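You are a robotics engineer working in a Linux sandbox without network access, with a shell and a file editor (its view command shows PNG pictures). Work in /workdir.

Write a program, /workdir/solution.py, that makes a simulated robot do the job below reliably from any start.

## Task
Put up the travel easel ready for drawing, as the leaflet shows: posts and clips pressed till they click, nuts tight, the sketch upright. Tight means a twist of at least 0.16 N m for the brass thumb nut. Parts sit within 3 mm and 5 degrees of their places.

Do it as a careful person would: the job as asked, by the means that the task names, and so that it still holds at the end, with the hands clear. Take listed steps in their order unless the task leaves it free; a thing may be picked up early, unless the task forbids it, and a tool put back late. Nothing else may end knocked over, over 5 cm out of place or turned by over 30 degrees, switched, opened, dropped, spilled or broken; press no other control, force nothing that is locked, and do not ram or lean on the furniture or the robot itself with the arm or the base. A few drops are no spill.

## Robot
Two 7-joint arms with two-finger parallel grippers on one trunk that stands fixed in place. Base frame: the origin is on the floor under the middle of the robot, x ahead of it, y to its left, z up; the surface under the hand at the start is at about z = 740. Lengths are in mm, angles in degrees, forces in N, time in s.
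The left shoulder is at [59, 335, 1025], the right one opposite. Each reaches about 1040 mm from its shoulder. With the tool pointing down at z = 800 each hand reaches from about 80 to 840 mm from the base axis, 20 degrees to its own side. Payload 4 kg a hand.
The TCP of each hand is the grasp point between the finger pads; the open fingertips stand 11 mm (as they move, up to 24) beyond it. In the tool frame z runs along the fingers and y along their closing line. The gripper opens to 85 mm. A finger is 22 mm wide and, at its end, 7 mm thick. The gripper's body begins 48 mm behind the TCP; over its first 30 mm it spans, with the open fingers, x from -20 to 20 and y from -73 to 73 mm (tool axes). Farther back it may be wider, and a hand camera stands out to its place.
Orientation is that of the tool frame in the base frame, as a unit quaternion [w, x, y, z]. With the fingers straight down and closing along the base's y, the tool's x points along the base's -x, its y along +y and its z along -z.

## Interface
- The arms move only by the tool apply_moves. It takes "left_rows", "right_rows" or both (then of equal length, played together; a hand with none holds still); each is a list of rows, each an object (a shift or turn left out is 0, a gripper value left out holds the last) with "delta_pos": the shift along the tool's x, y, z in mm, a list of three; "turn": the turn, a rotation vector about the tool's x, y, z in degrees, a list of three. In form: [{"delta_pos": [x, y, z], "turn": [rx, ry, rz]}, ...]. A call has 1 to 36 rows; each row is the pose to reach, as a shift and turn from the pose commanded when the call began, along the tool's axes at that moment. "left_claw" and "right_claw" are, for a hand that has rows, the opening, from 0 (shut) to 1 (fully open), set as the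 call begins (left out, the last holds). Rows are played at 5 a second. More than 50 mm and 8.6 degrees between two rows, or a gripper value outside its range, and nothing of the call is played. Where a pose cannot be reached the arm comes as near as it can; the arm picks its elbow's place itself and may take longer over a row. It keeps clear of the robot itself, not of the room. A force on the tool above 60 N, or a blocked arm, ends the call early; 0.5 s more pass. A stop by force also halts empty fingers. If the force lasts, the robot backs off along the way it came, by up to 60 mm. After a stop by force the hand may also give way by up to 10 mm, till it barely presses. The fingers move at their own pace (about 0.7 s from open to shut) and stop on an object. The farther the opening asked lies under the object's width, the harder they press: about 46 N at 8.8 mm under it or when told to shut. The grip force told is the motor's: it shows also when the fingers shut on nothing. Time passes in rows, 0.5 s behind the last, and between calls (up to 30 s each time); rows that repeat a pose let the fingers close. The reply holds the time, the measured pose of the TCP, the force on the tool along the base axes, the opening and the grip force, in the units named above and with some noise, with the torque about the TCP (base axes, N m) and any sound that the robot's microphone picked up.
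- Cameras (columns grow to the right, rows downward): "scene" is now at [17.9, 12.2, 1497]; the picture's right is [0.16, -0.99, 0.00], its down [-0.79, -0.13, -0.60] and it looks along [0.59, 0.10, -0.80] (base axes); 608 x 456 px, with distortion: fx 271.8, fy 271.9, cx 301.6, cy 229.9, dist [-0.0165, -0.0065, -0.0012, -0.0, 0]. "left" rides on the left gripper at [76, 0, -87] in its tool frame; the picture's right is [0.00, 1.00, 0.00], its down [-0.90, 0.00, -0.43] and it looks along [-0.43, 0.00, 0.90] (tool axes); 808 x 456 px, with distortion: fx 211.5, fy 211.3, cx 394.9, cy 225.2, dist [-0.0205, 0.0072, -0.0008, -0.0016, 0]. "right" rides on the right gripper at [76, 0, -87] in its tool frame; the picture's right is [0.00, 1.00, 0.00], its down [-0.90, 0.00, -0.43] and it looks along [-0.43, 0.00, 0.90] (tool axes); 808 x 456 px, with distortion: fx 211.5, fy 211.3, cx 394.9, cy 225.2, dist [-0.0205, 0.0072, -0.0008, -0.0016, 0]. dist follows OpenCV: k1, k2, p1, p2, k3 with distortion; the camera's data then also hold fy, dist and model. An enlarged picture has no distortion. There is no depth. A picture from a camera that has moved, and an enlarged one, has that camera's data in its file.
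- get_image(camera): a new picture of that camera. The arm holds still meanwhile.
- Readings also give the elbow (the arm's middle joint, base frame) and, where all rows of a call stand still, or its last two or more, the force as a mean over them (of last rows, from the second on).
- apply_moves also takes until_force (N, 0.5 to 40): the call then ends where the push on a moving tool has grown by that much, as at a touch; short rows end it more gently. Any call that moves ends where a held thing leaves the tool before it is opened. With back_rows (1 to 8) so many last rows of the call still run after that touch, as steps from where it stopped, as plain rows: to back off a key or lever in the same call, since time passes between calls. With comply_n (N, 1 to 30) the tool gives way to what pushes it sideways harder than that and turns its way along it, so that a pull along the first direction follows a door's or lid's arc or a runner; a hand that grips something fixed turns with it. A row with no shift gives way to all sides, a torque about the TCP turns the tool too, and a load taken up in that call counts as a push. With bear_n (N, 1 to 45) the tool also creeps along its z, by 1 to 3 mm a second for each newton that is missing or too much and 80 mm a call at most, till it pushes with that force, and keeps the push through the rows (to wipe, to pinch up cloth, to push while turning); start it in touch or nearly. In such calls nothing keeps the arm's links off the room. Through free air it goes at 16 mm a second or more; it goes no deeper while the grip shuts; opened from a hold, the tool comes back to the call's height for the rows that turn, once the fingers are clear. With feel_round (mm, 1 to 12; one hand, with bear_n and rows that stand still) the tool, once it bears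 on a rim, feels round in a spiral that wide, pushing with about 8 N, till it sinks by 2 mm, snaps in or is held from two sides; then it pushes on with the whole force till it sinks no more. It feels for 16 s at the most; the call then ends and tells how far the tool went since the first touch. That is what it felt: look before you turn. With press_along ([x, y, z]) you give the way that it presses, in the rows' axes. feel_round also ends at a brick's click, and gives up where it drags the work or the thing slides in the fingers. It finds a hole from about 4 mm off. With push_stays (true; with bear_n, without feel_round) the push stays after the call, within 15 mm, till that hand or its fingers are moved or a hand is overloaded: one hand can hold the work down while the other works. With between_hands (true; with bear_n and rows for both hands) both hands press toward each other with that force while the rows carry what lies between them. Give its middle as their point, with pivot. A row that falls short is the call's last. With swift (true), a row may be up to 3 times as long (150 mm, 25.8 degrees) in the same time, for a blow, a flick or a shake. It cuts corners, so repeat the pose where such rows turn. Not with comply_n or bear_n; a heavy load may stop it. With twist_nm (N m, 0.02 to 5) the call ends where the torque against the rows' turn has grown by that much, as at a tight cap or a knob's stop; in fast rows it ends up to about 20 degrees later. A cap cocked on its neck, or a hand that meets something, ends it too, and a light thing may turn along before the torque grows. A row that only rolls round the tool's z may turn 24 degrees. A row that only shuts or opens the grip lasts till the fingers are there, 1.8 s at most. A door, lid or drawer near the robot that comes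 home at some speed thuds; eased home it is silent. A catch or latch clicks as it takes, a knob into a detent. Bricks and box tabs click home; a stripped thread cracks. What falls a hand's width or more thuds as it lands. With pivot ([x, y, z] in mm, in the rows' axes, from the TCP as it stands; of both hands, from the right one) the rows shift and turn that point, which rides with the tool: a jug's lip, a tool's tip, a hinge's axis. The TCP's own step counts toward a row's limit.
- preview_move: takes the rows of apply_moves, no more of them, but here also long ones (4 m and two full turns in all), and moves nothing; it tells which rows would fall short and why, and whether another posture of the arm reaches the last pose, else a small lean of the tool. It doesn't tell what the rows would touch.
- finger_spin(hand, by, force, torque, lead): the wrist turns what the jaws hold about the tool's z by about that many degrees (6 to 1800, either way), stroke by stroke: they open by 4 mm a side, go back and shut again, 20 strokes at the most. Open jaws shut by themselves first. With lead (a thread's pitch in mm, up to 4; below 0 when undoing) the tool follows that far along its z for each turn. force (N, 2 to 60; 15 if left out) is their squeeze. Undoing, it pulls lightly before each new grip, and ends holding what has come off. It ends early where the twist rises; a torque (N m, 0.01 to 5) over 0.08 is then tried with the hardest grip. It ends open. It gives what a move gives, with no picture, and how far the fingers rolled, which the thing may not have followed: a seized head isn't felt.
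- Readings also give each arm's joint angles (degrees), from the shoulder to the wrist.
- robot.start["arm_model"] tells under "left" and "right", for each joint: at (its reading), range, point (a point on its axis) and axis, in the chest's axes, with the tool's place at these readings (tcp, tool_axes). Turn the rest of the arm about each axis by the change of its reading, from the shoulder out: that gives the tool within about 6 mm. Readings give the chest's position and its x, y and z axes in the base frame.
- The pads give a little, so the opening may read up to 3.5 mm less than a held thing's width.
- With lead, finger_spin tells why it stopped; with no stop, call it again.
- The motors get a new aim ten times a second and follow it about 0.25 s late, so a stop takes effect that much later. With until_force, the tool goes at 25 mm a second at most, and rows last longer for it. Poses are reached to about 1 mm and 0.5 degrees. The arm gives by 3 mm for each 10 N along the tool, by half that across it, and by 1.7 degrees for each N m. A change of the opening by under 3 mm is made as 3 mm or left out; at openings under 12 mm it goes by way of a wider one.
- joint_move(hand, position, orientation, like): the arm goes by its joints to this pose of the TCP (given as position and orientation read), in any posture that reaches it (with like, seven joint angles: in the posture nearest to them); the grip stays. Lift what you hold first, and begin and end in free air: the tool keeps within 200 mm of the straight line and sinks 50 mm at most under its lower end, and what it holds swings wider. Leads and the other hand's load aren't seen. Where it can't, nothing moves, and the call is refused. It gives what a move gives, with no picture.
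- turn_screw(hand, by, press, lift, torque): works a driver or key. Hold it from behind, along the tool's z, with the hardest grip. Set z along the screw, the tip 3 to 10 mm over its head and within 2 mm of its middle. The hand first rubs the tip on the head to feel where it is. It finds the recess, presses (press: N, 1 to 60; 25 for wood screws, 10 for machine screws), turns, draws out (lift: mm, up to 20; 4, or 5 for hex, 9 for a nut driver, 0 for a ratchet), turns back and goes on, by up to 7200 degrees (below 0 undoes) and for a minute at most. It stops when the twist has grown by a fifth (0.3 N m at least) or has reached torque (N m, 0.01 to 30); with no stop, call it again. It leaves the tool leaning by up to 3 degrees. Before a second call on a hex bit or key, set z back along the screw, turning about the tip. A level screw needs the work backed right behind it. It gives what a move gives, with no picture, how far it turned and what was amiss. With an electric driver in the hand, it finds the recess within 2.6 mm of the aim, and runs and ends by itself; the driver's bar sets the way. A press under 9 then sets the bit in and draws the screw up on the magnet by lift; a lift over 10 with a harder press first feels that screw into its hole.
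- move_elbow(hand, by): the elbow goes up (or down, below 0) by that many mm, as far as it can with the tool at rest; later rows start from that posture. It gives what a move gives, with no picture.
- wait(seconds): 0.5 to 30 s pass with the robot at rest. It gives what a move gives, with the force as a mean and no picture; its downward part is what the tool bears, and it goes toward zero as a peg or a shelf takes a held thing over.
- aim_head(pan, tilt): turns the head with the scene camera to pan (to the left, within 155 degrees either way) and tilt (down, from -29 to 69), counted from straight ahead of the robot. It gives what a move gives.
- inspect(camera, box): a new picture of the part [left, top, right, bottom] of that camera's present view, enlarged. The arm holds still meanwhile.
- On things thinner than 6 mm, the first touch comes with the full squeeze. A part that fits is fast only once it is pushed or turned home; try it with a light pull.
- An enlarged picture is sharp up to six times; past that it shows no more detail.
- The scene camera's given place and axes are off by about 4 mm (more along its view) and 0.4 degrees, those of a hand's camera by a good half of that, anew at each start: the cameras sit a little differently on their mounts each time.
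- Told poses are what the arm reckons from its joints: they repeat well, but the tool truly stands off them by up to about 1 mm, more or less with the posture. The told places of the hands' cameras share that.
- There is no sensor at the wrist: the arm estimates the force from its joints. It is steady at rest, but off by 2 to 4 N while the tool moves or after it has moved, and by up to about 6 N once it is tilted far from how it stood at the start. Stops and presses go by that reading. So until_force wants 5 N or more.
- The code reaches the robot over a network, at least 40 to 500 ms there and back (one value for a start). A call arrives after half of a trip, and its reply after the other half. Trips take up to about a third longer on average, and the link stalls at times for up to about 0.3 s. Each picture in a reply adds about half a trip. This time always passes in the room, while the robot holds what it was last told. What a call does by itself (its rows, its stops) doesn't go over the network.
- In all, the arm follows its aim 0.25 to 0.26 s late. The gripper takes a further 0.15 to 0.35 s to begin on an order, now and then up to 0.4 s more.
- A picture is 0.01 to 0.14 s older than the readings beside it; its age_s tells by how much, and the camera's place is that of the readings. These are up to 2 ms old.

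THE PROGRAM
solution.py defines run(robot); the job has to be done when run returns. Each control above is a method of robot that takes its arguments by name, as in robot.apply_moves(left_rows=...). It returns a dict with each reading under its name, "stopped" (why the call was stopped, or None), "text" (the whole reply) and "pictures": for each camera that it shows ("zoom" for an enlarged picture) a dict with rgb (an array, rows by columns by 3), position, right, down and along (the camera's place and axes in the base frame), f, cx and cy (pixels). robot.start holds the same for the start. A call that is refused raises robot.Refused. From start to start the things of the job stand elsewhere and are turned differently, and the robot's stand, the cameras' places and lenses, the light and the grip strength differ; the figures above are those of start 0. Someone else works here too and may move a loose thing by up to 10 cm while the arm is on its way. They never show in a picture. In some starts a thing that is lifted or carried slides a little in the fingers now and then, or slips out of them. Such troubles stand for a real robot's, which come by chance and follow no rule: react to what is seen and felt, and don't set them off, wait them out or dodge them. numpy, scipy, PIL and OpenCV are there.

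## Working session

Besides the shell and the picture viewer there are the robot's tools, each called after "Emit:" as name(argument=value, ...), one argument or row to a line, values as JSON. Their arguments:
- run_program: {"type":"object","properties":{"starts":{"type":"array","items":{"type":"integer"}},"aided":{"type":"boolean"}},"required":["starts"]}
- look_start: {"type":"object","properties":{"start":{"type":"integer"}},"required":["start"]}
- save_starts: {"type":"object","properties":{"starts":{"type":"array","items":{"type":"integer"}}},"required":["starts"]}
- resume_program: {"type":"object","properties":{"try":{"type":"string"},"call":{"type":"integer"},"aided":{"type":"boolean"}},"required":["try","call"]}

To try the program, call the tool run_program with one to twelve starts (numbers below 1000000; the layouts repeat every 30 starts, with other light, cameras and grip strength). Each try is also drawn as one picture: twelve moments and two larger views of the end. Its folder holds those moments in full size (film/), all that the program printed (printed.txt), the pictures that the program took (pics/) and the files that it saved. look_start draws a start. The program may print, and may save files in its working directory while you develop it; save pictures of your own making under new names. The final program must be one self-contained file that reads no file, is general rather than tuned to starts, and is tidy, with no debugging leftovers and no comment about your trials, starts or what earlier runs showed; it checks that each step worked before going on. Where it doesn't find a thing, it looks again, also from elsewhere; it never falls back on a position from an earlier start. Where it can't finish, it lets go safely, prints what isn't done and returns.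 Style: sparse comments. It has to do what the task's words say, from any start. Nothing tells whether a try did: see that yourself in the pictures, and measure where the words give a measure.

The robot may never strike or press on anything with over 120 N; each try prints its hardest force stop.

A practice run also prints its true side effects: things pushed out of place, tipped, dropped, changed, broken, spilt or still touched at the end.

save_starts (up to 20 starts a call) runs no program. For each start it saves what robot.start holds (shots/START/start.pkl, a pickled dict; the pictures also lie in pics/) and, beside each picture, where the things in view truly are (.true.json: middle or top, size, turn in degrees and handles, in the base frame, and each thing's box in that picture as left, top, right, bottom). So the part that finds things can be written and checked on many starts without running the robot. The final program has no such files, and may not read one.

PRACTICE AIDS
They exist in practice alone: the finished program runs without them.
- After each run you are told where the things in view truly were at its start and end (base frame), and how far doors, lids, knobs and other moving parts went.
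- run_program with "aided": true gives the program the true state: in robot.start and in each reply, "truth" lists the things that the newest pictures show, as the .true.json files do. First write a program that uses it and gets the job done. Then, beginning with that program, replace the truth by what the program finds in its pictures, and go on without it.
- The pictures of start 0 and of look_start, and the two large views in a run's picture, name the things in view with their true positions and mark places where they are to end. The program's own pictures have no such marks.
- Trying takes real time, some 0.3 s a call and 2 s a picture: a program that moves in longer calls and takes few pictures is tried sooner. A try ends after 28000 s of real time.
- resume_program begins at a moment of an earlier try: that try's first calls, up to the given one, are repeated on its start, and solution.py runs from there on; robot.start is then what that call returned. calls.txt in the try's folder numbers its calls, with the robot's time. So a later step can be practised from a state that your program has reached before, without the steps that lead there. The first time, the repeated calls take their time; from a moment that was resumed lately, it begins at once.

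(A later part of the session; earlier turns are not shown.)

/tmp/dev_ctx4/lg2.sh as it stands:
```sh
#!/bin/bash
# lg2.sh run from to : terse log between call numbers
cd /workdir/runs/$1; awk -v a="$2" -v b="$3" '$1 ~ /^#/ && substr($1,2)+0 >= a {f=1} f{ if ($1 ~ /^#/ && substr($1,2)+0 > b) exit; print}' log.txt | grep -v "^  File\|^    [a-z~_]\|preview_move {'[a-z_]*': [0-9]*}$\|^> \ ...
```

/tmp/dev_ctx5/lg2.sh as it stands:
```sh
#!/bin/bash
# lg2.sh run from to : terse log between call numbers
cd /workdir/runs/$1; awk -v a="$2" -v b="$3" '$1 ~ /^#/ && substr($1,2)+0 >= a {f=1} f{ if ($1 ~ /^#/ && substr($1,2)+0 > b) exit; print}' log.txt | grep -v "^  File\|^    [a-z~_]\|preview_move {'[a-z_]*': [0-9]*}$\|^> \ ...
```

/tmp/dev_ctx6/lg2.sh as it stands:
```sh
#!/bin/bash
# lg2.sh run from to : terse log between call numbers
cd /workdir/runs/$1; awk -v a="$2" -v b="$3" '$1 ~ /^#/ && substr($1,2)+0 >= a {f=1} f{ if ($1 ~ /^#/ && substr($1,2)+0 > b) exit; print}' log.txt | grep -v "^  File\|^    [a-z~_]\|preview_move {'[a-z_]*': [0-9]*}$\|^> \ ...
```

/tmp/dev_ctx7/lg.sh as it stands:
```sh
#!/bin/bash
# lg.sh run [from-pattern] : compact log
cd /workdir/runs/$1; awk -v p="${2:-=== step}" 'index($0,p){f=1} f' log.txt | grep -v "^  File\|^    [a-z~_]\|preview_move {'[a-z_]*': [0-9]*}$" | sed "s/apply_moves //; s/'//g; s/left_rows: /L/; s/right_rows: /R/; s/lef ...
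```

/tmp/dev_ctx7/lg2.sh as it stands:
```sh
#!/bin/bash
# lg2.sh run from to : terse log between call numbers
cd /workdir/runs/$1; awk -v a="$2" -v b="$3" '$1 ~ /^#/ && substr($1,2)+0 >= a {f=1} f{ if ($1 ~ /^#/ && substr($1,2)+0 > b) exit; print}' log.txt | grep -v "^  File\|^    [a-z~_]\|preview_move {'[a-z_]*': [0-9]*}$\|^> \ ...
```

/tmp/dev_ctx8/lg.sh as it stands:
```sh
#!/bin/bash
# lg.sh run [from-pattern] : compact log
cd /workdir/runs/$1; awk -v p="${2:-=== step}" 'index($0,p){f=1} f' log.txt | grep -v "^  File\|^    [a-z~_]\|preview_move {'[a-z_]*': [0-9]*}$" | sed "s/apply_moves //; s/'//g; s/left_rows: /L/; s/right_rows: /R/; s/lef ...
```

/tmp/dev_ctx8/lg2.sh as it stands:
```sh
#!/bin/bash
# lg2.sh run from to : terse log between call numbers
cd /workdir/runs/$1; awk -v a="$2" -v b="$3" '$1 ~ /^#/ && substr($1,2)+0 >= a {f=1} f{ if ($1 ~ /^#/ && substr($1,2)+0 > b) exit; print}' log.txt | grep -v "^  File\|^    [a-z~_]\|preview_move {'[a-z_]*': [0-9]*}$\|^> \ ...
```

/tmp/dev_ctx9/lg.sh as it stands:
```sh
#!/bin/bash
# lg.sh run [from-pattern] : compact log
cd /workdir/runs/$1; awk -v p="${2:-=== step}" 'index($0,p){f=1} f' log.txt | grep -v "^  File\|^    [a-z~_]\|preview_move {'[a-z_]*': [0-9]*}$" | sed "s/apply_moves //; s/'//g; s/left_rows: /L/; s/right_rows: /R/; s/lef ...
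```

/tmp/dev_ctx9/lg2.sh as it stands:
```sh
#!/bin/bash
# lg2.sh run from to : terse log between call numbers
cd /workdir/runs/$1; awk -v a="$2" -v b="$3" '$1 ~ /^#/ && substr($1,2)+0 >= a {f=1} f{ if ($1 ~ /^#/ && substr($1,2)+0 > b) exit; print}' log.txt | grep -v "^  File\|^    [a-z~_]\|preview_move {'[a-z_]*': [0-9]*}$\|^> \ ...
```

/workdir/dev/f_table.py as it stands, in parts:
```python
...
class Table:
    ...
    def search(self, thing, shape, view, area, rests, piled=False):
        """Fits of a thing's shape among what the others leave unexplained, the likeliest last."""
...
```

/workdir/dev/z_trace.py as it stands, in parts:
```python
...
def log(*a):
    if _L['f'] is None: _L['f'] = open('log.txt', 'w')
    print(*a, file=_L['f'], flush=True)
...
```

```bash
cd /workdir/dev; ./lg2.sh 028_start121 325 343 300 j; ./lg.sh 028_start121 "=== step 12" 250 | head -8
```

```text
#325 {R10, claw: 1.0} p[710.2,-169.5,952.9] F[-0.9,-0.1,0.8] w85.2 g0.0 j[22,46,7,55,7,68,-49]
plan clip at [618.  44. 751.] up [  0 -10 100] cost inf 0.5s []
plan clip at [ 701. -387.  753.] up [  0 100   0] cost 7.2 0.7s [(0, 250, R, 45, 2.1, 0.8), (250, 2, L, 75, 0.5, 0.3)]
> take right clip   
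#328 {R21, claw: 1.0} p[650.6,-330.1,855.9] F[-0.6,1.5,0.5] w85.2 g0.1 j[31,40,39,115,65,-15,49]
#329 {R8, claw: 1.0} p[633.0,-377.8,828.4] F[-1.2,0.2,1.2] w85.2 g0.0 j[39,59,66,125,48,-50,104]
#331 {R5, claw: 0.59} p[659.3,-381.6,799.6] F[-2.0,1.3,-1.0] w50.4 g0.0 j[37,64,63,121,44,-50,103]
#332 {R12, until_force: 9} p[681.5,-385.0,778.1] F[0.4,1.4,4.5] w50.4 g0.1 j[35,68,61,116,43,-49,102]
feel left -0.1
#333 {R1, claw: 0.0} p[681.4,-384.5,778.2] F[-2.0,0.9,1.8] w40.0 g42.1 j[35,68,61,116,43,-50,102]
#334 {R5} p[681.6,-385.4,813.6] F[-2.7,1.7,-0.6] w40.0 g42.2 j[35,62,62,116,49,-47,100]
fits 1.00/0.94 0.76/0.99 0.65/0.97 0.75/0.98 0.65/0.96 0.74/0.98 0.73/0.98 0.60/0.86 0.61/0.93 0.57/0.85 0.52/0.86 0.69/0.93 0.52/0.86 0.58/0.94
took True [-3.8 -0.1 22.8] r[-35.  -35.2  85. ]
> lay_down right 
> send_home right
#335 {R12} p[682.6,-385.0,1140.0] F[-1.4,1.1,0.2] w40.0 g43.2 j[49,32,86,92,120,-50,42]
refused joint_move joint_move was refused: it found no way there; nothing moved
! send_home: joint_move was refused: it found no way there; nothing moved
! lay_down: joint_move was refused: it found no way there; nothing moved
! attempt: joint_move was refused: it found no way there; nothing moved
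> attempt the left clip 
> lay_down right  
> send_home right
#336 {R2} p[682.5,-384.6,1140.8] F[-2.6,1.5,-0.1] w40.0 g42.5 j[49,32,86,92,120,-50,42]
refused joint_move joint_move was refused: it found no way there; nothing moved
! send_home: joint_move was refused: it found no way there; nothing moved
! lay_down: joint_move was refused: it found no way there; nothing moved
! attempt: joint_move was refused: it found no way there; nothing moved
> attempt the left clip 
> lay_down right  
> send_home right
#337 {R2} p[682.3,-384.7,1141.9] F[-1.7,1.9,0.7] w40.0 g42.6 j[49,32,87,91,120,-50,42]
refused joint_move joint_move was refused: it found no way there; nothing moved
! send_home: joint_move was refused: it found no way there; nothing moved
! lay_down: joint_move was refused: it found no way there; nothing moved
! attempt: joint_move was refused: it found no way there; nothing moved
> attempt the left clip 
> lay_down right  
> send_home right
#338 {R2} p[682.3,-384.6,1142.9] F[-2.1,1.8,-0.4] w40.0 g42.7 j[49,32,87,91,120,-50,42]
refused joint_move joint_move was refused: it found no way there; nothing moved
! send_home: joint_move was refused: it found no way there; nothing moved
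! lay_down: joint_move was refused: it found no way there; nothing moved
! attempt: joint_move was refused: it found no way there; nothing moved
> attempt the left clip 
> lay_down right  
> send_home right
#339 {R2} p[682.4,-384.8,1144.0] F[-2.2,2.6,0.1] w40.0 g42.8 j[49,32,87,91,120,-50,42]
refused joint_move joint_move was refused: it found no way there; nothing moved
! send_home: joint_move was refused: it found no way there; nothing moved
! lay_down: joint_move was refused: it found no way there; nothing moved
! attempt: joint_move was refused: it found no way there; nothing moved
> attempt the left clip 
> lay_down right  
> send_home right
#340 {R2} p[682.6,-384.9,1145.2] F[-0.8,0.8,-1.1] w40.0 g42.4 j[49,32,87,91,120,-50,42]
refused joint_move joint_move was refused: it found no way there; nothing moved
! send_home: joint_move was refused: it found no way there; nothing moved
! lay_down: joint_move was refused: it found no way there; nothing moved
! attempt: joint_move was refused: it found no way there; nothing moved
> attempt the left clip 
> lay_down right  
> send_home right
#341 {R2} p[682.3,-384.8,1146.1] F[-1.0,0.0,0.0] w40.0 g42.8 j[49,32,87,91,120,-50,42]
refused joint_move joint_move was refused: it found no way there; nothing moved
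! send_home: joint_move was refused: it found no way there; nothing moved
! lay_down: joint_move was refused: it found no way there; nothing moved
! attempt: joint_move was refused: it found no way there; nothing moved
> lay_down right  
> send_home right
#342 {R2} p[682.6,-384.9,1146.8] F[-1.8,1.4,0.0] w40.0 g42.8 j[50,32,87,91,120,-51,42]
refused joint_move joint_move was refused: it found no way there; nothing moved
! send_home: joint_move was refused: it found no way there; nothing moved
! lay_down: joint_move was refused: it found no way there; nothing moved
> send_home right
#343 {R2} p[682.4,-384.9,1147.9] F[-2.4,1.6,0.3] w40.0 g43.0 j[50,32,87,90,120,-51,41]
refused joint_move joint_move was refused: it found no way there; nothing moved
! send_home: joint_move was refused: it found no way there; nothing moved
=== step 12 the left clip call 283 real 1335
> put the left clip
> attempt the left clip 
   plan clip at [ 740. -285.  753.] up [  0 100   0] cost 7.0 0.8s [(0, 37, L, 60, 2.3, 0.9), (37, 2, L, 90, 0.0, 0.2)]
   plan clip at [ 701. -387.  753.] up [  0 100   0] cost 7.2 0.7s [(0, 250, R, 45, 2.1, 0.8), (250, 2, L, 75, 0.5, 0.3)]
> take left clip   
   #285 {L17, claw: 1.0} t953 p[658.9,-276.0,808.7] F[-0.7,-2.2,1.9] w85.2 g0.2 j[82,90,79,50,-38,33,-54]
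   #287 {L4, claw: 0.59} t955 p[689.7,-280.0,791.5] F[0.0,-1.2,2.0] w50.4 g0.0 j[76,93,81,42,-38,34,-57]
```

```bash
cd /workdir/runs; for r in 02[3-8]*; do n=$(grep -c "refused joint_move" $r/log.txt); m=$(grep -c "#.* joint_move" $r/log.txt); f=$(python3 - <<EOF
import re
L=[l for l in open('$r/log.txt') if ' j[' in l]
o=[];p=[]
for l in L:
    j=[int(x) for x in re.search(r' j\[([-0-9,]*)\]',l).group(1).split(',')]
    n=re.search(r'#(\d+)',l).group(1)
    if j[5]<-15: o.append(n)
    if abs(j[2])>80: p.append(n)
print('flip',o[:1],o[-1:],len(o),'| j3>80',p[:1],len(p), '| short', sum('stopped short' in l for l in open('$r/log.txt')))
EOF
); echo $r jm $m refused $n $f; done
```

```text
023_start10 jm 5 refused 0 flip ['135'] ['149'] 12 | j3>80 ['148'] 2 | short 0
023_start3 jm 8 refused 0 flip [] [] 0 | j3>80 [] 0 | short 0
023_start4 jm 4 refused 0 flip [] [] 0 | j3>80 [] 0 | short 0
023_start5 jm 3 refused 0 flip [] [] 0 | j3>80 [] 0 | short 0
023_start55 jm 7 refused 0 flip [] [] 0 | j3>80 [] 0 | short 1
023_start6 jm 5 refused 0 flip [] [] 0 | j3>80 [] 0 | short 0
023_start7 jm 3 refused 0 flip [] [] 0 | j3>80 [] 0 | short 0
023_start8 jm 3 refused 0 flip ['138'] ['138'] 1 | j3>80 [] 0 | short 0
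024_start12 jm 7 refused 0 flip [] [] 0 | j3>80 [] 0 | short 0
024_start13 jm 16 refused 0 flip ['448'] ['456'] 7 | j3>80 [] 0 | short 0
024_start14 jm 4 refused 0 flip [] [] 0 | j3>80 [] 0 | short 0
024_start16 jm 9 refused 0 flip [] [] 0 | j3>80 [] 0 | short 0
024_start17 jm 5 refused 0 flip ['120'] ['133'] 11 | j3>80 ['132'] 2 | short 0
024_start20 jm 11 refused 0 flip [] [] 0 | j3>80 [] 0 | short 0
024_start21 jm 5 refused 0 flip ['293'] ['297'] 4 | j3>80 [] 0 | short 0
024_start48 jm 5 refused 0 flip [] [] 0 | j3>80 [] 0 | short 0
025_start22 jm 4 refused 0 flip [] [] 0 | j3>80 [] 0 | short 0
025_start23 jm 2 refused 0 flip [] [] 0 | j3>80 [] 0 | short 0
025_start26 jm 3 refused 0 flip [] [] 0 | j3>80 [] 0 | short 0
025_start28 jm 4 refused 0 flip [] [] 0 | j3>80 [] 0 | short 0
025_start29 jm 5 refused 0 flip [] [] 0 | j3>80 [] 0 | short 0
025_start37 jm 3 refused 0 flip [] [] 0 | j3>80 [] 0 | short 0
025_start57 jm 4 refused 0 flip [] [] 0 | j3>80 [] 0 | short 0
025_start85 jm 3 refused 0 flip [] [] 0 | j3>80 [] 0 | short 0
026_start31 jm 3 refused 0 flip [] [] 0 | j3>80 [] 0 | short 0
026_start32 jm 1 refused 0 flip [] [] 0 | j3>80 [] 0 | short 0
026_start33 jm 1 refused 0 flip [] [] 0 | j3>80 [] 0 | short 0
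026_start34 jm 2 refused 0 flip [] [] 0 | j3>80 [] 0 | short 0
027_start31 jm 9 refused 0 flip ['1214'] ['1245'] 8 | j3>80 ['1244'] 2 | short 0
027_start32 jm 7 refused 0 flip [] [] 0 | j3>80 [] 0 | short 0
027_start33 jm 10 refused 0 flip ['674'] ['1037'] 24 | j3>80 ['1036'] 2 | short 0
027_start34 jm 6 refused 0 flip ['334'] ['401'] 33 | j3>80 ['344'] 25 | short 70
028_start115 jm 5 refused 0 flip [] [] 0 | j3>80 ['385'] 1 | short 0
028_start120 jm 3 refused 0 flip [] [] 0 | j3>80 [] 0 | short 0
028_start121 jm 4 refused 9 flip ['329'] ['343'] 14 | j3>80 ['287'] 13 | short 0
028_start122 jm 5 refused 0 flip ['212'] ['216'] 4 | j3>80 ['6'] 1 | short 0
028_start123 jm 5 refused 0 flip [] [] 0 | j3>80 [] 0 | short 0
028_start124 jm 11 refused 0 flip [] [] 0 | j3>80 [] 0 | short 0
028_start125 jm 1 refused 0 flip [] [] 0 | j3>80 [] 0 | short 0
028_start126 jm 5 refused 0 flip [] [] 0 | j3>80 [] 0 | short 0
```

```bash
cd /workdir/dev; ./lg2.sh 027_start34 328 360 260 j | grep -v "^fits\|^plan"; echo; ./lg2.sh 023_start10 130 152 200 j | grep "^#"; echo; ./lg2.sh 024_start17 117 136 200 j | grep "^#"
```

```text
#331 {L21, claw: 1.0} p[253.7,-159.1,869.6] F[0.2,-1.4,2.3] w85.2 g0.0 j[38,36,-22,105,-29,30,-10]
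#332 {L14, claw: 1.0} p[283.8,-134.8,813.1] F[-0.1,-2.2,-0.4] w85.2 g0.0 j[4,64,-61,119,-75,-10,-32]
#334 {L5, claw: 0.59} p[276.5,-161.1,785.5] F[-0.5,0.4,-1.3] w49.9 g0.0 j[6,73,-65,117,-65,-18,-38]
#335 {L13, until_force: 9} p[269.3,-182.2,763.5] F[0.1,-0.7,-0.1] w49.9 g0.0 j[9,77,-65,114,-62,-20,-39]
feel left 0.7
#336 {L1, claw: 0.42} p[270.3,-182.6,764.3] F[-0.3,2.0,4.9] w39.1 g10.9 j[10,76,-64,114,-63,-20,-38]
#337 {L5} p[269.9,-182.4,798.5] F[-0.1,-0.9,-3.6] w39.1 g10.8 j[10,70,-64,114,-72,-17,-35]
took True [-14.4   0.1  38.7] r[ -0.2 134.9  -0.2]
held [-14.8   0.1  38.5] r[ -0.3 135.   -0.3]
#339 {L4} p[270.1,-181.9,894.7] F[-1.1,-1.4,-2.0] w39.1 g9.8 j[6,61,-74,112,-107,-22,-9]
#340 {L2} p[260.5,-187.0,895.4] F[0.7,-0.5,0.7] w39.1 g10.9 j[8,59,-73,112,-106,-20,-12]
#341 {L5, claw: 0.53} p[261.4,-185.8,927.2] F[-0.1,-1.9,-0.7] w45.6 g0.1 j[6,59,-79,111,-112,-26,-7] | heard: thud
#342 {L1, claw: 0.0} p[261.0,-185.7,926.8] F[1.6,-1.9,-0.2] w0.0 g29.0 j[6,58,-78,111,-111,-25,-8]
DROP eraser [ 255. -210.  910.]
RESULT 1 eraser #310 [ 265 -206  747] up[10  0  0] ok 
=== lab eraser 2 call 342 real 787
> find_lost 
> survey 
> send_home left
#344 {L21, claw: 1.0} p[416.9,307.3,995.8] F[0.7,0.9,1.9] w84.8 g0.0 j[-50,70,-118,101,-128,-100,88] STOP  21 (left hand): the arm was blocked (upper arm on something outside);  | the left upper arm leant on something, up to 66 N / hardest press of base, trunk
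! send_home: the left hand stopped short:  21 (left hand): the arm was blocked (upper arm on something outside); 
! survey: the left hand stopped short:  21 (left hand): the arm was blocked (upper arm on something outside); 
! find_lost: the left hand stopped short:  21 (left hand): the arm was blocked (upper arm on something outside); 
> find_lost 
> survey 
> send_home left
#346 {L9, claw: 1.0} p[421.1,320.7,1001.1] F[-0.1,1.0,1.7] w84.8 g0.1 j[-50,69,-118,99,-127,-103,95] STOP  3 (left hand): the arm was blocked (upper arm on something outside);  | the left upper arm leant on something, up to 58 N / hardest press of base, trunk 
! send_home: the left hand stopped short:  3 (left hand): the arm was blocked (upper arm on something outside); 
! survey: the left hand stopped short:  3 (left hand): the arm was blocked (upper arm on something outside); 
! find_lost: the left hand stopped short:  3 (left hand): the arm was blocked (upper arm on something outside); 
> find_lost 
> survey 
> send_home left
#348 {L9, claw: 1.0} p[421.3,333.7,1002.3] F[-1.1,-1.8,0.7] w84.8 g0.0 j[-52,68,-117,99,-128,-102,98] STOP  2 (left hand): the arm was blocked (upper arm on something outside);  | the left upper arm leant on something, up to 31 N / hardest press of base, trunk
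! send_home: the left hand stopped short:  2 (left hand): the arm was blocked (upper arm on something outside); 
! survey: the left hand stopped short:  2 (left hand): the arm was blocked (upper arm on something outside); 
! find_lost: the left hand stopped short:  2 (left hand): the arm was blocked (upper arm on something outside); 
> find_lost 
> survey 
> send_home left
#350 {L8, claw: 1.0} p[421.6,335.0,1001.9] F[-0.7,-1.7,-1.3] w84.8 g0.1 j[-52,68,-116,99,-128,-102,100] STOP  2 (left hand): the arm was blocked (upper arm on something outside);  | the left upper arm leant on something, up to 49 N / hardest press of base, tru
! send_home: the left hand stopped short:  2 (left hand): the arm was blocked (upper arm on something outside); 
! survey: the left hand stopped short:  2 (left hand): the arm was blocked (upper arm on something outside); 
! find_lost: the left hand stopped short:  2 (left hand): the arm was blocked (upper arm on something outside); 
RESULT 2 eraser #342 None FAIL [left hand stopped short: sto, left hand stopped short: sto, left hand stopped short: sto, left hand stopped short: sto]
=== lab nut 0 call 350 real 793
TRUTH [(350, [[237.0, -121.0, 746.0, 118.0], [341.0, -487.0, 746.0, 147.0]])] est [800. 410. 750.]
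> take left nut   
> send_home left
#352 {L8, claw: 1.0} p[421.5,335.3,1001.1] F[2.2,-0.5,-0.1] w84.8 g0.0 j[-52,67,-115,99,-128,-102,101] STOP  2 (left hand): the arm was blocked (upper arm on something outside);  | the left upper arm leant on something, up to 42 N / hardest press of base, trun
! send_home: the left hand stopped short:  2 (left hand): the arm was blocked (upper arm on something outside); 
! take: the left hand stopped short:  2 (left hand): the arm was blocked (upper arm on something outside); 
> find_lost 
> survey 
> send_home left
#354 {L8, claw: 1.0} p[421.5,324.2,1000.3] F[1.0,1.9,-0.6] w84.8 g0.1 j[-51,66,-114,99,-129,-100,102] STOP  2 (left hand): the arm was blocked (upper arm on something outside);  | the left upper arm leant on something, up to 52 N / hardest press of base, trunk
! send_home: the left hand stopped short:  2 (left hand): the arm was blocked (upper arm on something outside); 
! survey: the left hand stopped short:  2 (left hand): the arm was blocked (upper arm on something outside); 
! find_lost: the left hand stopped short:  2 (left hand): the arm was blocked (upper arm on something outside); 
> find_lost 
> survey 
> send_home left
#356 {L9, claw: 1.0} p[421.1,341.4,1002.2] F[1.6,-2.8,-0.2] w84.8 g0.0 j[-53,65,-114,98,-129,-101,106] STOP  2 (left hand): the arm was blocked (upper arm on something outside);  | the left upper arm leant on something, up to 32 N / hardest press of base, trun
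! send_home: the left hand stopped short:  2 (left hand): the arm was blocked (upper arm on something outside); 
! survey: the left hand stopped short:  2 (left hand): the arm was blocked (upper arm on something outside); 
! find_lost: the left hand stopped short:  2 (left hand): the arm was blocked (upper arm on something outside); 
> find_lost 
> survey 
> send_home left
#358 {L8, claw: 1.0} p[420.3,342.4,1002.0] F[0.7,-2.9,0.7] w84.8 g0.0 j[-54,65,-113,98,-130,-101,107] STOP  2 (left hand): the arm was blocked (upper arm on something outside);  | the left upper arm leant on something, up to 43 N / hardest press of base, trunk
! send_home: the left hand stopped short:  2 (left hand): the arm was blocked (upper arm on something outside); 
! survey: the left hand stopped short:  2 (left hand): the arm was blocked (upper arm on something outside); 
! find_lost: the left hand stopped short:  2 (left hand): the arm was blocked (upper arm on something outside); 
RESULT 0 nut #350 [800 410 750] up[8 0 7] FAIL [left hand stopped short: sto, left hand stopped short: sto, left hand stopped short: sto, left hand stopped short: sto]
=== lab ledge 0 call 358 real 798
TRUTH [(358, [[412.0, 246.0, 752.0, -3.0]])] est [412. 246. 753.]
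> take left ledge   
> send_home left
#360 {L8, claw: 1.0} p[419.9,343.8,1001.7] F[0.0,0.1,0.0] w84.8 g0.1 j[-54,64,-113,98,-130,-101,108] STOP  2 (left hand): the arm was blocked (upper arm on something outside);  | the left upper arm leant on something, up to 36 N / hardest press of base, trunk 
! send_home: the left hand stopped short:  2 (left hand): the arm was blocked (upper arm on something outside); 
! take: the left hand stopped short:  2 (left hand): the arm was blocked (upper arm on something outside); 
> find_lost 
> survey 
> send_home left

#130 {R5, claw: 0.35} p[550.4,130.4,788.0] F[0.8,0.1,-1.4] w30.4 g0.1 j[77,59,31,89,43,20,-104]
#131 {R13, until_force: 9} p[572.7,129.7,765.1] F[0.4,-0.4,-0.7] w30.4 g0.0 j[75,63,31,86,43,18,-103]
#132 {R1, claw: 0.0} p[572.6,129.7,765.1] F[0.4,-0.4,-0.4] w20.0 g40.7 j[75,63,31,86,43,18,-103]
#133 {R5} p[572.6,129.1,800.5] F[0.8,-0.9,-2.2] w20.0 g41.1 j[74,58,30,86,42,21,-100]
#135 {R21} p[528.6,41.9,843.8] F[-0.3,-1.5,-0.3] w20.0 g40.3 j[68,46,51,114,73,-40,24]
#136 {R17} p[494.7,-26.3,821.9] F[-0.1,-2.9,-1.1] w20.0 g40.9 j[47,56,54,115,80,-81,144]
#138 {R2} p[494.9,-26.5,811.8] F[0.1,-1.8,-0.9] w20.0 g40.8 j[47,57,53,115,80,-81,146]
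#139 {R15, until_force: 8} p[495.5,-27.0,793.2] F[-1.2,-3.3,5.2] w20.0 g40.6 j[45,59,51,114,78,-81,148]
#140 {R6, bear_n: 16.1, press_along: [0.71, 0.01, 0.7]} p[495.6,-27.1,793.0] F[-4.7,-6.0,16.2] w20.0 g40.9 j[45,59,51,114,78,-82,148]
#141 {R6, bear_n: 23.1, press_along: [0.71, 0.0, 0.7]} p[495.6,-27.4,792.8] F[-6.8,-7.3,23.0] w20.0 g41.2 j[44,60,51,114,77,-82,149]
#142 {R6, bear_n: 29.1, press_along: [0.72, 0.0, 0.69]} p[495.4,-27.1,791.6] F[-8.3,-8.0,30.0] w20.0 g41.2 j[44,60,50,114,77,-82,149] | heard: snap
#143 {R6, bear_n: 1.0, press_along: [0.72, 0.0, 0.69]} p[495.4,-26.8,791.8] F[-0.2,-2.5,1.3] w20.0 g41.4 j[44,59,50,114,78,-81,148]
#144 {R1, claw: 0.35} p[495.3,-27.0,790.5] F[-0.1,-1.7,-1.1] w29.5 g0.0 j[45,59,51,114,78,-80,148]
#145 {R6} p[488.5,-76.1,840.0] F[0.0,-2.8,-1.2] w29.5 g0.1 j[41,53,55,117,87,-84,149]
#148 {R21, claw: 1.0} p[438.7,-358.5,949.4] F[-0.5,-0.7,-2.3] w85.3 g0.1 j[33,50,96,109,122,-100,2]
#149 {R17, claw: 1.0} p[400.8,-569.8,1030.4] F[-1.0,-0.3,-2.2] w85.3 g0.0 j[14,51,106,92,130,-101,-101]
#150 joint_move {hand: right, position: [400.0, -570.0, 1030.0], orientation: [-0.0, 1.0, -0.08, -0.0], like: [-35, 20, 0, 88, 0, 72, 26]} p[399.9,-570.3,1030.2] F[-0.2,0.4,-2.0] w85.3 g0.0 j[-34,16,2
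#152 {L14, claw: 1.0} p[576.4,275.7,839.0] F[-1.3,0.0,1.3] w85.3 g0.1 j[0,41,-11,88,9,52,-14]

#117 {R1, claw: 0.0} p[557.8,129.9,764.7] F[-2.4,2.8,-0.1] w20.1 g39.7 j[76,62,31,87,44,19,-106]
#118 {R5} p[557.3,129.7,800.2] F[-1.8,1.1,-0.3] w20.1 g39.4 j[75,58,29,88,44,22,-102]
#120 {R21} p[523.8,70.3,843.7] F[-1.6,0.1,1.0] w20.1 g39.4 j[60,41,33,110,79,-26,21]
#121 {R17} p[496.6,23.4,822.4] F[-1.7,1.0,1.0] w20.1 g39.6 j[41,50,35,109,86,-65,141]
#123 {R2} p[497.6,22.6,811.4] F[-2.0,1.2,2.6] w20.1 g39.4 j[40,51,34,109,84,-65,143]
#124 {R14, until_force: 8} p[497.8,23.2,792.9] F[-1.7,-2.0,6.5] w20.1 g39.2 j[39,53,33,109,82,-65,146]
#125 {R6, bear_n: 19.6, press_along: [0.72, 0.01, 0.7]} p[497.8,22.8,792.5] F[-5.5,-5.4,18.9] w20.1 g39.8 j[39,54,33,109,82,-65,147]
#126 {R6, bear_n: 26.6, press_along: [0.72, 0.0, 0.69]} p[497.7,22.9,791.4] F[-7.4,-6.5,26.1] w20.1 g40.2 j[39,54,32,109,81,-66,147] | heard: snap
#127 {R6, bear_n: 4.1, press_along: [0.72, 0.0, 0.69]} p[497.7,23.1,791.5] F[-0.8,-0.8,3.8] w20.1 g40.0 j[39,54,32,109,82,-65,147]
#128 {R1, claw: 0.35} p[497.5,23.1,790.2] F[-2.8,1.1,0.3] w29.6 g0.0 j[39,54,32,109,82,-65,146]
#129 {R6} p[493.8,-26.8,839.9] F[-2.7,0.7,0.1] w29.6 g0.1 j[35,46,36,112,90,-67,145]
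#132 {R21, claw: 1.0} p[441.4,-337.5,948.6] F[-2.6,0.6,-0.2] w84.7 g0.1 j[35,38,81,109,129,-86,-9]
#133 {R17, claw: 1.0} p[399.2,-569.5,1029.7] F[-0.4,-1.0,-1.6] w84.7 g0.0 j[15,50,106,93,131,-100,-102]
#134 joint_move {hand: right, position: [400.0, -570.0, 1030.0], orientation: [-0.0, 1.0, -0.08, -0.0], like: [-35, 20, 0, 88, 0, 72, 26]} p[400.1,-570.5,1030.3] F[-1.3,1.0,-0.1] w84.7 g0.0 j[-35,16,1
#136 {L11, claw: 1.0} p[575.6,324.8,835.3] F[0.0,0.1,-0.4] w84.7 g0.0 j[-14,43,-24,88,20,53,-15]
```

```bash
cd /workdir/dev; ./lg2.sh 028_start123 171 283 215 | grep -v "^plan"
```

```text
#173 {R21, claw: 1.0} p[401.1,-570.2,1030.5] F[0.7,0.6,0.0] w85.1 g0.1
#175 {L14, claw: 1.0} p[624.2,354.4,834.7] F[-1.0,0.1,-0.9] w85.1 g0.0
#177 {L5, claw: 0.61} p[623.8,353.6,796.7] F[-0.4,0.1,-0.1] w52.4 g0.0
#178 {L13, until_force: 9} p[624.5,353.6,764.0] F[-1.7,0.1,0.2] w52.4 g0.2
feel left -0.4
#179 {L1, claw: 0.0} p[624.6,353.4,764.4] F[-1.7,-0.3,0.1] w42.0 g47.9
#180 {L5} p[624.5,353.7,799.3] F[-1.2,0.5,-2.5] w42.0 g48.3
fits 0.97/0.99 0.70/1.00 0.69/1.00 0.41/0.77 0.50/1.00 0.69/1.00 0.50/1.00
took True [-36.5  -0.8  24.5] r[-180.     0.5    0.4]
#182 {L19} p[467.5,63.0,870.8] F[-3.1,-1.4,-1.8] w42.0 g48.4
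> aim left the ledge
fits 0.98/1.00
held [-36.3  -1.   24.6] r[-180.     0.2    0. ]
fits 0.89/0.94 0.91/0.94 0.89/0.93 0.93/0.93
easel [565.6 101.8 739.8] r[ -0.1   0.  -88.9]
#184 {L2} p[473.8,63.3,860.2] F[-4.3,-0.6,-1.0] w42.0 g48.3
#185 {L18, until_force: 8} p[483.1,62.8,841.5] F[-2.6,-1.1,-1.7] w42.0 g48.2 STOP  12 (left hand): touch; the commanded pose now lies on the rows line, as far along as the tool got  the commanded pose now lies on th
feel left 13.3
#186 {L6, bear_n: 9.92, press_along: [0.0, -0.0, 1.0], feel_round: 4} p[488.5,64.4,830.9] F[-3.2,0.1,1.2] w42.0 g48.3 STOP  6 (left hand): it sank and bears again, or is held from two sides;  | the left tool went si
#187 {L6, bear_n: 2.42, press_along: [-0.09, 0.0, 1.0]} p[488.7,64.5,831.3] F[-2.9,0.0,0.0] w42.0 g48.1
#188 {L1, claw: 0.61} p[488.7,64.4,831.3] F[-2.6,-0.4,1.3] w52.1 g0.0
#189 {L6} p[458.2,69.8,894.4] F[-2.7,0.1,-0.2] w52.1 g0.1
fits 0.87/0.98 0.85/0.98 0.88/0.98 0.47/0.88 0.86/0.98 0.46/0.91
easel [566.8 102.8 740.2] r[  0.   -0.  -88.5]
fits 0.87/0.98 0.85/0.98 0.88/0.98 0.47/0.88 0.86/0.98 0.46/0.91 0.97/1.00
check the ledge off 1.6 [ 1.2 -1.3  0.2  0.1  0.4  0.2] 0.97 1.0
=== step 8 the left nut call 190 real 504
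> attempt the left nut 
> take right nut   
> send_home left
#192 {L20, claw: 1.0} p[400.1,569.9,1029.7] F[-2.6,-1.1,-1.2] w85.1 g0.0
#194 {R15, claw: 1.0} p[620.2,-164.7,836.6] F[-2.5,-1.6,0.7] w85.1 g0.0
#196 {R5, claw: 0.4} p[621.6,-164.1,798.9] F[0.4,-1.3,0.9] w33.6 g0.0
#197 {R13, until_force: 9} p[621.2,-163.5,767.0] F[-1.1,0.1,1.4] w33.6 g0.1
feel left 0.2
#198 {R1, claw: 0.0} p[621.3,-163.4,767.3] F[-0.8,0.0,1.5] w23.9 g48.7
#199 {R5} p[621.9,-163.6,802.3] F[-0.7,0.3,-0.6] w23.9 g48.4
fits 0.90/0.86
took True [ 0.4  0.1 27.3] r[ 127.5 -126.8    0.2]
#201 {R17} p[466.2,216.2,871.0] F[0.8,0.7,-1.0] w23.9 g49.0
> aim right the left nut
fits 0.84/0.89 0.90/0.86 0.77/0.78 0.66/0.94 0.86/0.92 0.74/0.96
held [-0.3  0.  28.7] r[ 127.5 -126.9    0.3]
fits 0.54/0.97 0.93/0.96 0.55/0.97 0.52/0.93
easel [564.2 102.9 739.4] r[  0.    0.  -87.9]
#203 {R2} p[462.9,214.0,874.4] F[0.3,0.5,-1.2] w23.9 g48.9
> aim right the left nut
fits 0.89/0.90 0.89/0.84 0.79/0.93 0.77/0.73 0.88/0.92 0.77/0.96
held [-0.2 -0.  28.4] r[ 127.6 -127.     0.3]
fits 0.92/0.96
easel [564.5 103.1 739.6] r[  0.    0.  -87.9]
#205 {R2} p[465.9,214.7,865.1] F[0.7,0.2,-1.7] w23.9 g48.5
#206 {R9, until_force: 8} p[471.1,214.5,856.5] F[-1.5,0.4,4.1] w23.6 g48.7
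feel left 1.7
#207 finger_spin {hand: right, by: 1800, lead: 1, torque: 0.22} p[471.3,214.4,855.4] F[0.5,-0.2,-0.8] w35.1 g0.0 | fingers rolled: 820.0 / strokes: 6
#208 finger_spin {hand: right, by: 1800, lead: 1, torque: 0.22} p[472.0,215.2,856.0] F[0.6,0.5,-0.5] w35.1 g0.0 | fingers rolled: 900.0 / strokes: 6
#209 finger_spin {hand: right, by: 1800, lead: 1, torque: 0.22} p[472.1,214.5,855.2] F[1.8,0.5,1.4] w34.0 g0.0 STOP the twist at the wrist rose to the torque asked for | fingers rolled: 464.0 / strokes: 5 / stopped:
#210 {R1, claw: 0.52} p[472.1,214.5,855.2] F[1.7,0.6,1.3] w44.1 g0.0
#211 {R6} p[443.6,212.6,919.3] F[1.1,-0.9,3.1] w44.1 g0.0
fits 0.91/0.97
easel [564.8 103.2 740.1] r[ -0.   -0.1 -87.7]
fits 0.91/0.97 0.98/0.87
check the left nut off 1.2 [ 0.   1.3  0.2 -0.1 -0.1  0. ] 0.98 0.87
=== step 9 the right nut call 212 real 783
> attempt the right nut 
> take left nut   
> send_home right
#214 {R21, claw: 1.0} p[473.7,-406.2,1003.6] F[0.7,-0.6,0.0] w85.1 g0.1
#215 {R8, claw: 1.0} p[400.5,-569.5,1030.3] F[-0.4,0.9,-0.1] w85.1 g0.1
#216 joint_move {hand: right, position: [400.0, -570.0, 1030.0], orientation: [-0.0, 1.0, -0.08, -0.0], like: [-35, 20, 0, 88, 0, 72, 26]} p[400.2,-569.9,1030.0] F[-0.3,0.7,1.2] w85.1 g0.1
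#218 {L21, claw: 1.0} p[386.0,-43.2,891.4] F[-1.3,1.1,-0.5] w85.1 g0.0
#219 {L2} p[388.6,-41.8,889.4] F[-1.2,-0.2,0.5] w85.1 g0.2
#220 {L8, claw: 1.0} p[383.2,-270.9,836.9] F[-3.4,0.9,-1.1] w85.1 g0.1
#222 {L5, claw: 0.4} p[383.3,-270.7,798.9] F[-1.4,0.7,-0.1] w33.2 g0.0
#223 {L13, until_force: 9} p[383.4,-271.1,767.0] F[-0.9,0.3,0.0] w33.2 g0.0
feel left 0.2
#224 {L1, claw: 0.0} p[383.4,-271.0,766.9] F[-0.9,0.3,0.2] w22.4 g48.9
#225 {L5} p[383.6,-270.9,801.7] F[-2.1,0.1,-2.8] w22.4 g48.8
fits 0.89/0.83 0.89/0.83 0.20/0.71 0.18/0.69 0.89/0.83 0.30/0.69
took True [-0.2 -0.1 26.9] r[-127.5  127.1    0.4]
#227 {L16} p[472.0,-16.4,873.7] F[-3.2,0.3,-1.5] w22.4 g49.4
> aim left the right nut
fits 0.89/0.91 0.87/0.82 0.95/0.89 0.72/0.98
held [ 2.5  0.  24.7] r[ 124.9 -124.6   -5.8]
fits 0.90/0.98
easel [565.9 102.8 740.1] r[  0.1  -0.1 -88.1]
#229 {L2} p[473.5,-15.0,871.9] F[-4.7,-1.2,-1.4] w22.4 g49.3
> aim left the right nut
fits 0.93/0.89
held [ 2.8  0.  24.3] r[ 124.9 -124.5   -5.8]
fits 0.92/0.96
easel [566.3 102.7 740.3] r[  0.1  -0.1 -88.2]
#231 {L2} p[477.8,-14.8,860.9] F[-2.9,-0.9,-0.9] w22.4 g48.5
#232 {L8, until_force: 8} p[478.9,-15.0,860.0] F[-3.2,-1.0,0.2] w22.4 g49.1 STOP  5 (left hand): touch; the commanded pose now lies on the rows line, as far along as the tool got  the commanded pose now lies on the 
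feel left 9.1
#233 {L6, bear_n: 9.43, press_along: [0.09, 0.0, 1.0], feel_round: 4} p[485.0,-15.4,855.3] F[-3.8,-3.1,1.6] w22.0 g48.9 STOP  6 (left hand): it sank and bears again, or is held from two sides;  | the left tool went 
#234 {L6, bear_n: 1.93, press_along: [0.08, -0.01, 1.0]} p[485.1,-15.4,855.3] F[-3.5,-2.7,0.2] w22.0 g48.6
#235 finger_spin {hand: left, by: 1800, lead: 1, torque: 0.22} p[483.6,-16.4,855.5] F[-2.2,-1.4,0.4] w34.0 g0.1 | fingers rolled: 860.0 / strokes: 6
#236 finger_spin {hand: left, by: 1800, lead: 1, torque: 0.22} p[482.4,-16.4,856.1] F[-2.4,-0.3,0.1] w34.0 g0.0 | fingers rolled: 900.0 / strokes: 6
#237 finger_spin {hand: left, by: 1800, lead: 1, torque: 0.22} p[481.6,-16.3,859.4] F[-3.5,-0.4,2.5] w0.0 g37.1 STOP the force on the tool passed its limit at 60 N (the readings are from after the stop);  | stops so
#238 {L1, claw: 0.12} p[481.8,-16.7,859.9] F[-3.0,-0.7,2.6] w9.7 g0.0 | stops so far: 1, the hardest at 60 N
#239 {L6} p[449.9,-20.1,920.3] F[-2.7,-1.6,0.0] w10.1 g0.0 | stops so far: 1, the hardest at 60 N
fits 0.93/0.98
easel [569.  104.1 740.1] r[  0.1  -0.1 -87.7]
fits 0.93/0.98 0.90/0.90
check the right nut off 0.5 [ 0.4  0.3  0.  -0.2 -0.1  0. ] 0.9 0.9
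> fasten_nut the right nut
#242 {L17, claw: 1.0} p[456.8,-16.5,913.7] F[-3.7,-0.3,-0.5] w85.1 g0.1 | stops so far: 1, the hardest at 60 N
#243 {L3, claw: 0.4} p[477.3,-14.2,872.6] F[-3.2,0.1,0.7] w34.4 g0.2 | stops so far: 1, the hardest at 60 N
#244 {L11, until_force: 9} p[487.0,-13.9,850.1] F[-2.8,-1.6,0.6] w34.4 g0.1 | stops so far: 1, the hardest at 60 N
feel left 0.0
#245 finger_spin {hand: left, by: 1800, lead: 1, torque: 0.22} p[487.2,-14.1,850.4] F[-1.5,0.0,-1.0] w35.1 g0.1 STOP the twist at the wrist rose to the torque asked for | stops so far: 1, the hardest at 60 N / finge
#246 {L6} p[458.2,-14.6,914.4] F[-3.2,-0.9,-2.0] w35.1 g0.0 | stops so far: 1, the hardest at 60 N
fits 0.91/0.96
easel [569.1 104.6 740.1] r[  0.   -0.1 -87.6]
fits 0.91/0.96 0.83/0.85
check the right nut off 0.4 [-0.   0.1 -0.8 -0.2 -0.2 -0. ] 0.83 0.85
=== step 10 the board call 247 real 1160
> attempt the board 
> take left board   
#249 {L21, claw: 1.0} p[614.8,505.8,958.8] F[-5.3,-2.2,0.6] w85.1 g0.0 | stops so far: 1, the hardest at 60 N
#250 {L3, claw: 1.0} p[616.0,504.4,944.8] F[-4.2,-0.5,2.5] w85.1 g0.0 | stops so far: 1, the hardest at 60 N
#252 {L5, claw: 0.19} p[643.8,504.7,918.6] F[-4.7,-0.8,-0.3] w16.0 g0.0 | stops so far: 1, the hardest at 60 N
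#253 {L13, until_force: 9} p[666.1,502.7,895.4] F[-5.3,-0.6,0.3] w16.0 g0.0 | stops so far: 1, the hardest at 60 N
feel left -0.2
#254 {L1, claw: 0.0} p[666.1,502.4,895.5] F[-5.2,-1.1,0.2] w6.1 g48.2 | stops so far: 1, the hardest at 60 N
#255 {L5} p[666.3,503.0,930.8] F[-3.7,-1.0,-1.8] w6.1 g48.1 | stops so far: 1, the hardest at 60 N
fits 0.79/0.93 0.79/0.93 0.68/0.93 0.72/0.93 0.79/0.93 0.71/0.93
took True [-95.5  -2.8 116. ] r[-85.  -35.3 -35.2]
#257 {L21} p[550.3,118.9,997.7] F[-0.4,2.7,-2.4] w6.1 g47.6 | stops so far: 1, the hardest at 60 N
> aim left the board
fits 0.84/0.85 0.84/0.85 0.75/0.89 0.76/0.84 0.83/0.85 0.74/0.87
held [-95.4  -3.2 115.8] r[-84.8 -35.3 -35.2]
fits 0.88/0.95 0.89/0.95 0.75/0.92 0.83/0.94 0.89/0.97 0.52/0.90
easel [569.9 104.2 740.1] r[  0.   -0.1 -87.5]
#259 {L2} p[552.4,117.9,987.1] F[-1.7,3.0,-3.2] w6.1 g47.4 | stops so far: 1, the hardest at 60 N
#260 {L15, until_force: 8} p[551.9,118.3,967.3] F[-2.5,4.0,1.4] w6.1 g47.7 | stops so far: 1, the hardest at 60 N
feel left 2.4
#261 {L1, claw: 0.26} p[551.9,118.3,967.1] F[-2.2,4.0,-1.7] w22.0 g0.1 | stops so far: 1, the hardest at 60 N
#262 {L19, claw: 0.71} p[637.1,121.6,888.5] F[-2.6,2.8,-1.2] w60.0 g0.1 | stops so far: 1, the hardest at 60 N
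#263 {L6} p[634.7,171.2,938.8] F[-1.4,1.6,-3.3] w60.0 g0.0 | stops so far: 1, the hardest at 60 N
fits 0.99/0.95
easel [568.2 104.4 740.1] r[ -0.    0.  -87.4]
fits 0.99/0.95 0.75/1.00 0.75/1.00 0.76/1.00 0.74/0.99 0.73/1.00 0.74/1.00 0.70/1.00
check the board off 1.8 [-0.1 -1.   0.8  0.1 -0.5  0.2] 0.7 1.0
=== step 11 the pad call 264 real 1205
> attempt the pad 
> take left pad   
> send_home left
#266 {L16, claw: 1.0} p[399.2,570.1,1028.8] F[-2.0,0.3,-3.2] w84.7 g0.1 | stops so far: 1, the hardest at 60 N
#267 joint_move {hand: left, position: [400.0, 570.0, 1030.0], orientation: [0.0, 1.0, 0.08, -0.0], like: [-35, 20, 0, 88, 0, 72, 26]} p[399.5,569.7,1030.2] F[-2.3,0.4,-2.2] w84.7 g0.1 | stops so far: 1, the hardest
#269 {L10, claw: 1.0} p[656.0,453.4,959.0] F[-2.2,-1.3,-1.0] w84.7 g0.0 | stops so far: 1, the hardest at 60 N
#271 {L5, claw: 0.22} p[663.7,452.7,922.9] F[-2.4,1.4,0.1] w18.8 g0.1 | stops so far: 1, the hardest at 60 N
#272 {L13, until_force: 9} p[673.4,452.8,892.3] F[-3.6,-0.9,1.2] w18.8 g0.0 | stops so far: 1, the hardest at 60 N
feel left 0.2
#273 {L1, claw: 0.0} p[673.4,452.8,892.4] F[-3.6,-0.8,1.2] w8.7 g49.3 | stops so far: 1, the hardest at 60 N
#274 {L5} p[673.2,453.2,926.8] F[-3.5,0.2,-4.2] w8.7 g48.2 | stops so far: 1, the hardest at 60 N
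fits 0.85/0.36 0.85/0.36 0.78/0.36 0.64/0.37 0.86/0.36 0.78/0.36
took True [-33.1  -4.7 142.8] r[-89.4 -11.9 -11.7]
#276 {L19} p[548.9,108.1,1001.2] F[-1.5,1.7,-3.2] w8.7 g49.1 | stops so far: 1, the hardest at 60 N
> aim left the pad
fits 1.00/0.46
held [-33.1  -4.7 142.8] r[-89.4 -11.9 -11.7]
fits 1.00/0.98
easel [568.3 104.2 740. ] r[  0.   -0.  -87.4]
#278 {L2} p[548.7,109.0,990.6] F[-0.8,0.9,-2.3] w8.7 g48.5 | stops so far: 1, the hardest at 60 N
#279 {L14, until_force: 8} p[549.3,108.0,970.7] F[-1.4,1.8,3.3] w8.7 g48.2 | stops so far: 1, the hardest at 60 N
feel left 2.0
#280 {L1, claw: 0.26} p[549.4,108.1,970.5] F[-0.7,1.5,0.6] w22.4 g0.1 | stops so far: 1, the hardest at 60 N
#281 {L19, claw: 0.71} p[624.2,111.3,910.6] F[-2.3,0.9,-1.2] w60.4 g0.1 | stops so far: 1, the hardest at 60 N
#282 {L6} p[623.0,129.4,978.8] F[-1.6,-0.3,-2.4] w60.4 g0.1 | stops so far: 1, the hardest at 60 N
fits 0.93/0.98
easel [568.1 104.6 740. ] r[  0.   -0.1 -87.4]
fits 0.93/0.98 0.98/0.82
check the pad off 1.0 [ 0.6  0.7  1.5  0.7 -0.2  0. ] 0.98 0.82
=== step 12 the left clip call 283 real 1254
> attempt the left clip 
> take right clip   
> send_home left
```

```bash
cd /workdir/runs; python3 - <<'EOF'
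import re,glob,numpy as np,collections
np.set_printoptions(precision=2,suppress=True,linewidth=160)
D=collections.defaultdict(list)
for r in sorted(glob.glob('02[3458]*')):
    for l in open(r+'/log.txt'):
        m=re.match(r'\s+check (the .*) off ([\d.]+) \[(.*)\] ([\d.]+) ([\d.]+)',l)
        if m and float(m[2])<2.8 and float(m[4])>0.85: D[m[1]].append([float(x) for x in m[3].split()])
for k,v in D.items():
    v=np.array(v); print(f'{k:24s}',len(v),'med',np.median(v,0),'sd',1.48*np.median(abs(v-np.median(v,0)),0))
EOF
cat /tmp/n.py
```

```text
the left tall post       32 med [ 0.05  0.   -0.2   0.    0.1   0.  ] sd [0.59 0.15 0.3  0.15 0.15 0.15]
the right tall post      32 med [ 0.   -0.35 -0.1  -0.2   0.    0.  ] sd [0.15 0.22 0.15 0.15 0.15 0.15]
the right short post     28 med [-0.45  0.    0.15  0.   -0.2   0.05] sd [0.15 0.   0.22 0.15 0.15 0.07]
the rail                 32 med [ 0.2  0.2  0.   0.  -0.1  0. ] sd [0.44 0.3  0.15 0.   0.15 0.15]
the left arm             31 med [-0.2 -0.1  0.1 -0.2  0.   0. ] sd [0.15 0.44 0.15 0.3  0.15 0.15]
the right arm            32 med [ 0.   -0.15  0.   -0.3   0.1   0.  ] sd [0.15 0.22 0.3  0.15 0.15 0.15]
the ledge                30 med [ 0.1  -1.05  0.35  0.2   0.1   0.  ] sd [0.59 0.22 0.3  0.15 0.15 0.  ]
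the left nut             30 med [-0.2   1.2   0.9   0.    0.05  0.  ] sd [0.3  0.15 0.74 0.15 0.22 0.  ]
the right nut            28 med [-0.1   0.65  0.4  -0.15 -0.1   0.  ] sd [0.3  0.22 0.44 0.22 0.3  0.  ]
the pad                  27 med [ 0.5 -0.2 -0.9 -0.1 -0.4  0.1] sd [0.89 0.15 0.3  0.15 0.15 0.15]
the left clip            28 med [ 0.7   0.15  0.35 -0.7  -0.1   0.  ] sd [0.67 0.37 0.37 1.04 0.15 0.15]
the right clip           22 med [-0.1   0.05  0.35 -0.6   0.    0.1 ] sd [0.52 0.59 0.44 0.81 0.15 0.07]
the eraser               25 med [ 0.4  0.  -0.2 -0.1 -0.1  0. ] sd [0.44 0.3  0.15 0.15 0.   0.15]
the bottle               23 med [-0.1  0.2  0.  -0.1  0.   0. ] sd [0.44 0.44 0.15 0.15 0.3  0.  ]
the pencil               14 med [ 0.05  0.2   0.15  0.   -0.1   0.1 ] sd [0.81 0.15 0.22 0.   0.07 0.  ]
the left short post      24 med [-0.4 -0.1  0.   0.  -0.1  0.1] sd [0.15 0.15 0.15 0.15 0.15 0.15]
the board                12 med [ 0.75  0.1   0.3   0.   -0.1   0.  ] sd [0.37 0.59 0.15 0.15 0.15 0.22]
import re,glob,sys
for run in sorted(glob.glob('/workdir/runs/02[4-8]_*')):
    if '026' in run or '027' in run: continue
    L=open(run+'/log.txt').read().splitlines(); out=[]; on=False
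    for l in L:
        if l.startswith('=== step'): on='nut' in l; out.append('|') if on else 0; ins=False
        if not on: continue
        if l.startswith('> insert') and 'the' in l: ins=True
        if l.startswith('> take'): ins=False
        if ins and 'feel left' in l: out.append('f'+l.split()[-1])
        m=re.search(r'first touch: (\[[^]]*\])',l)
        if m: out.append('R'+m[1].replace(' ',''))
        if 'finger_spin' in l: out.append('s'+('!' if 'STOP' in l else ''))
        if l.startswith('! attempt') or l.startswith('! check'): out.append('X')
        m=re.search(r'check the .* off (\S+)',l)
        if m: out.append('c'+m[1])
    print(run[14:],' '.join(out)[:230])
```

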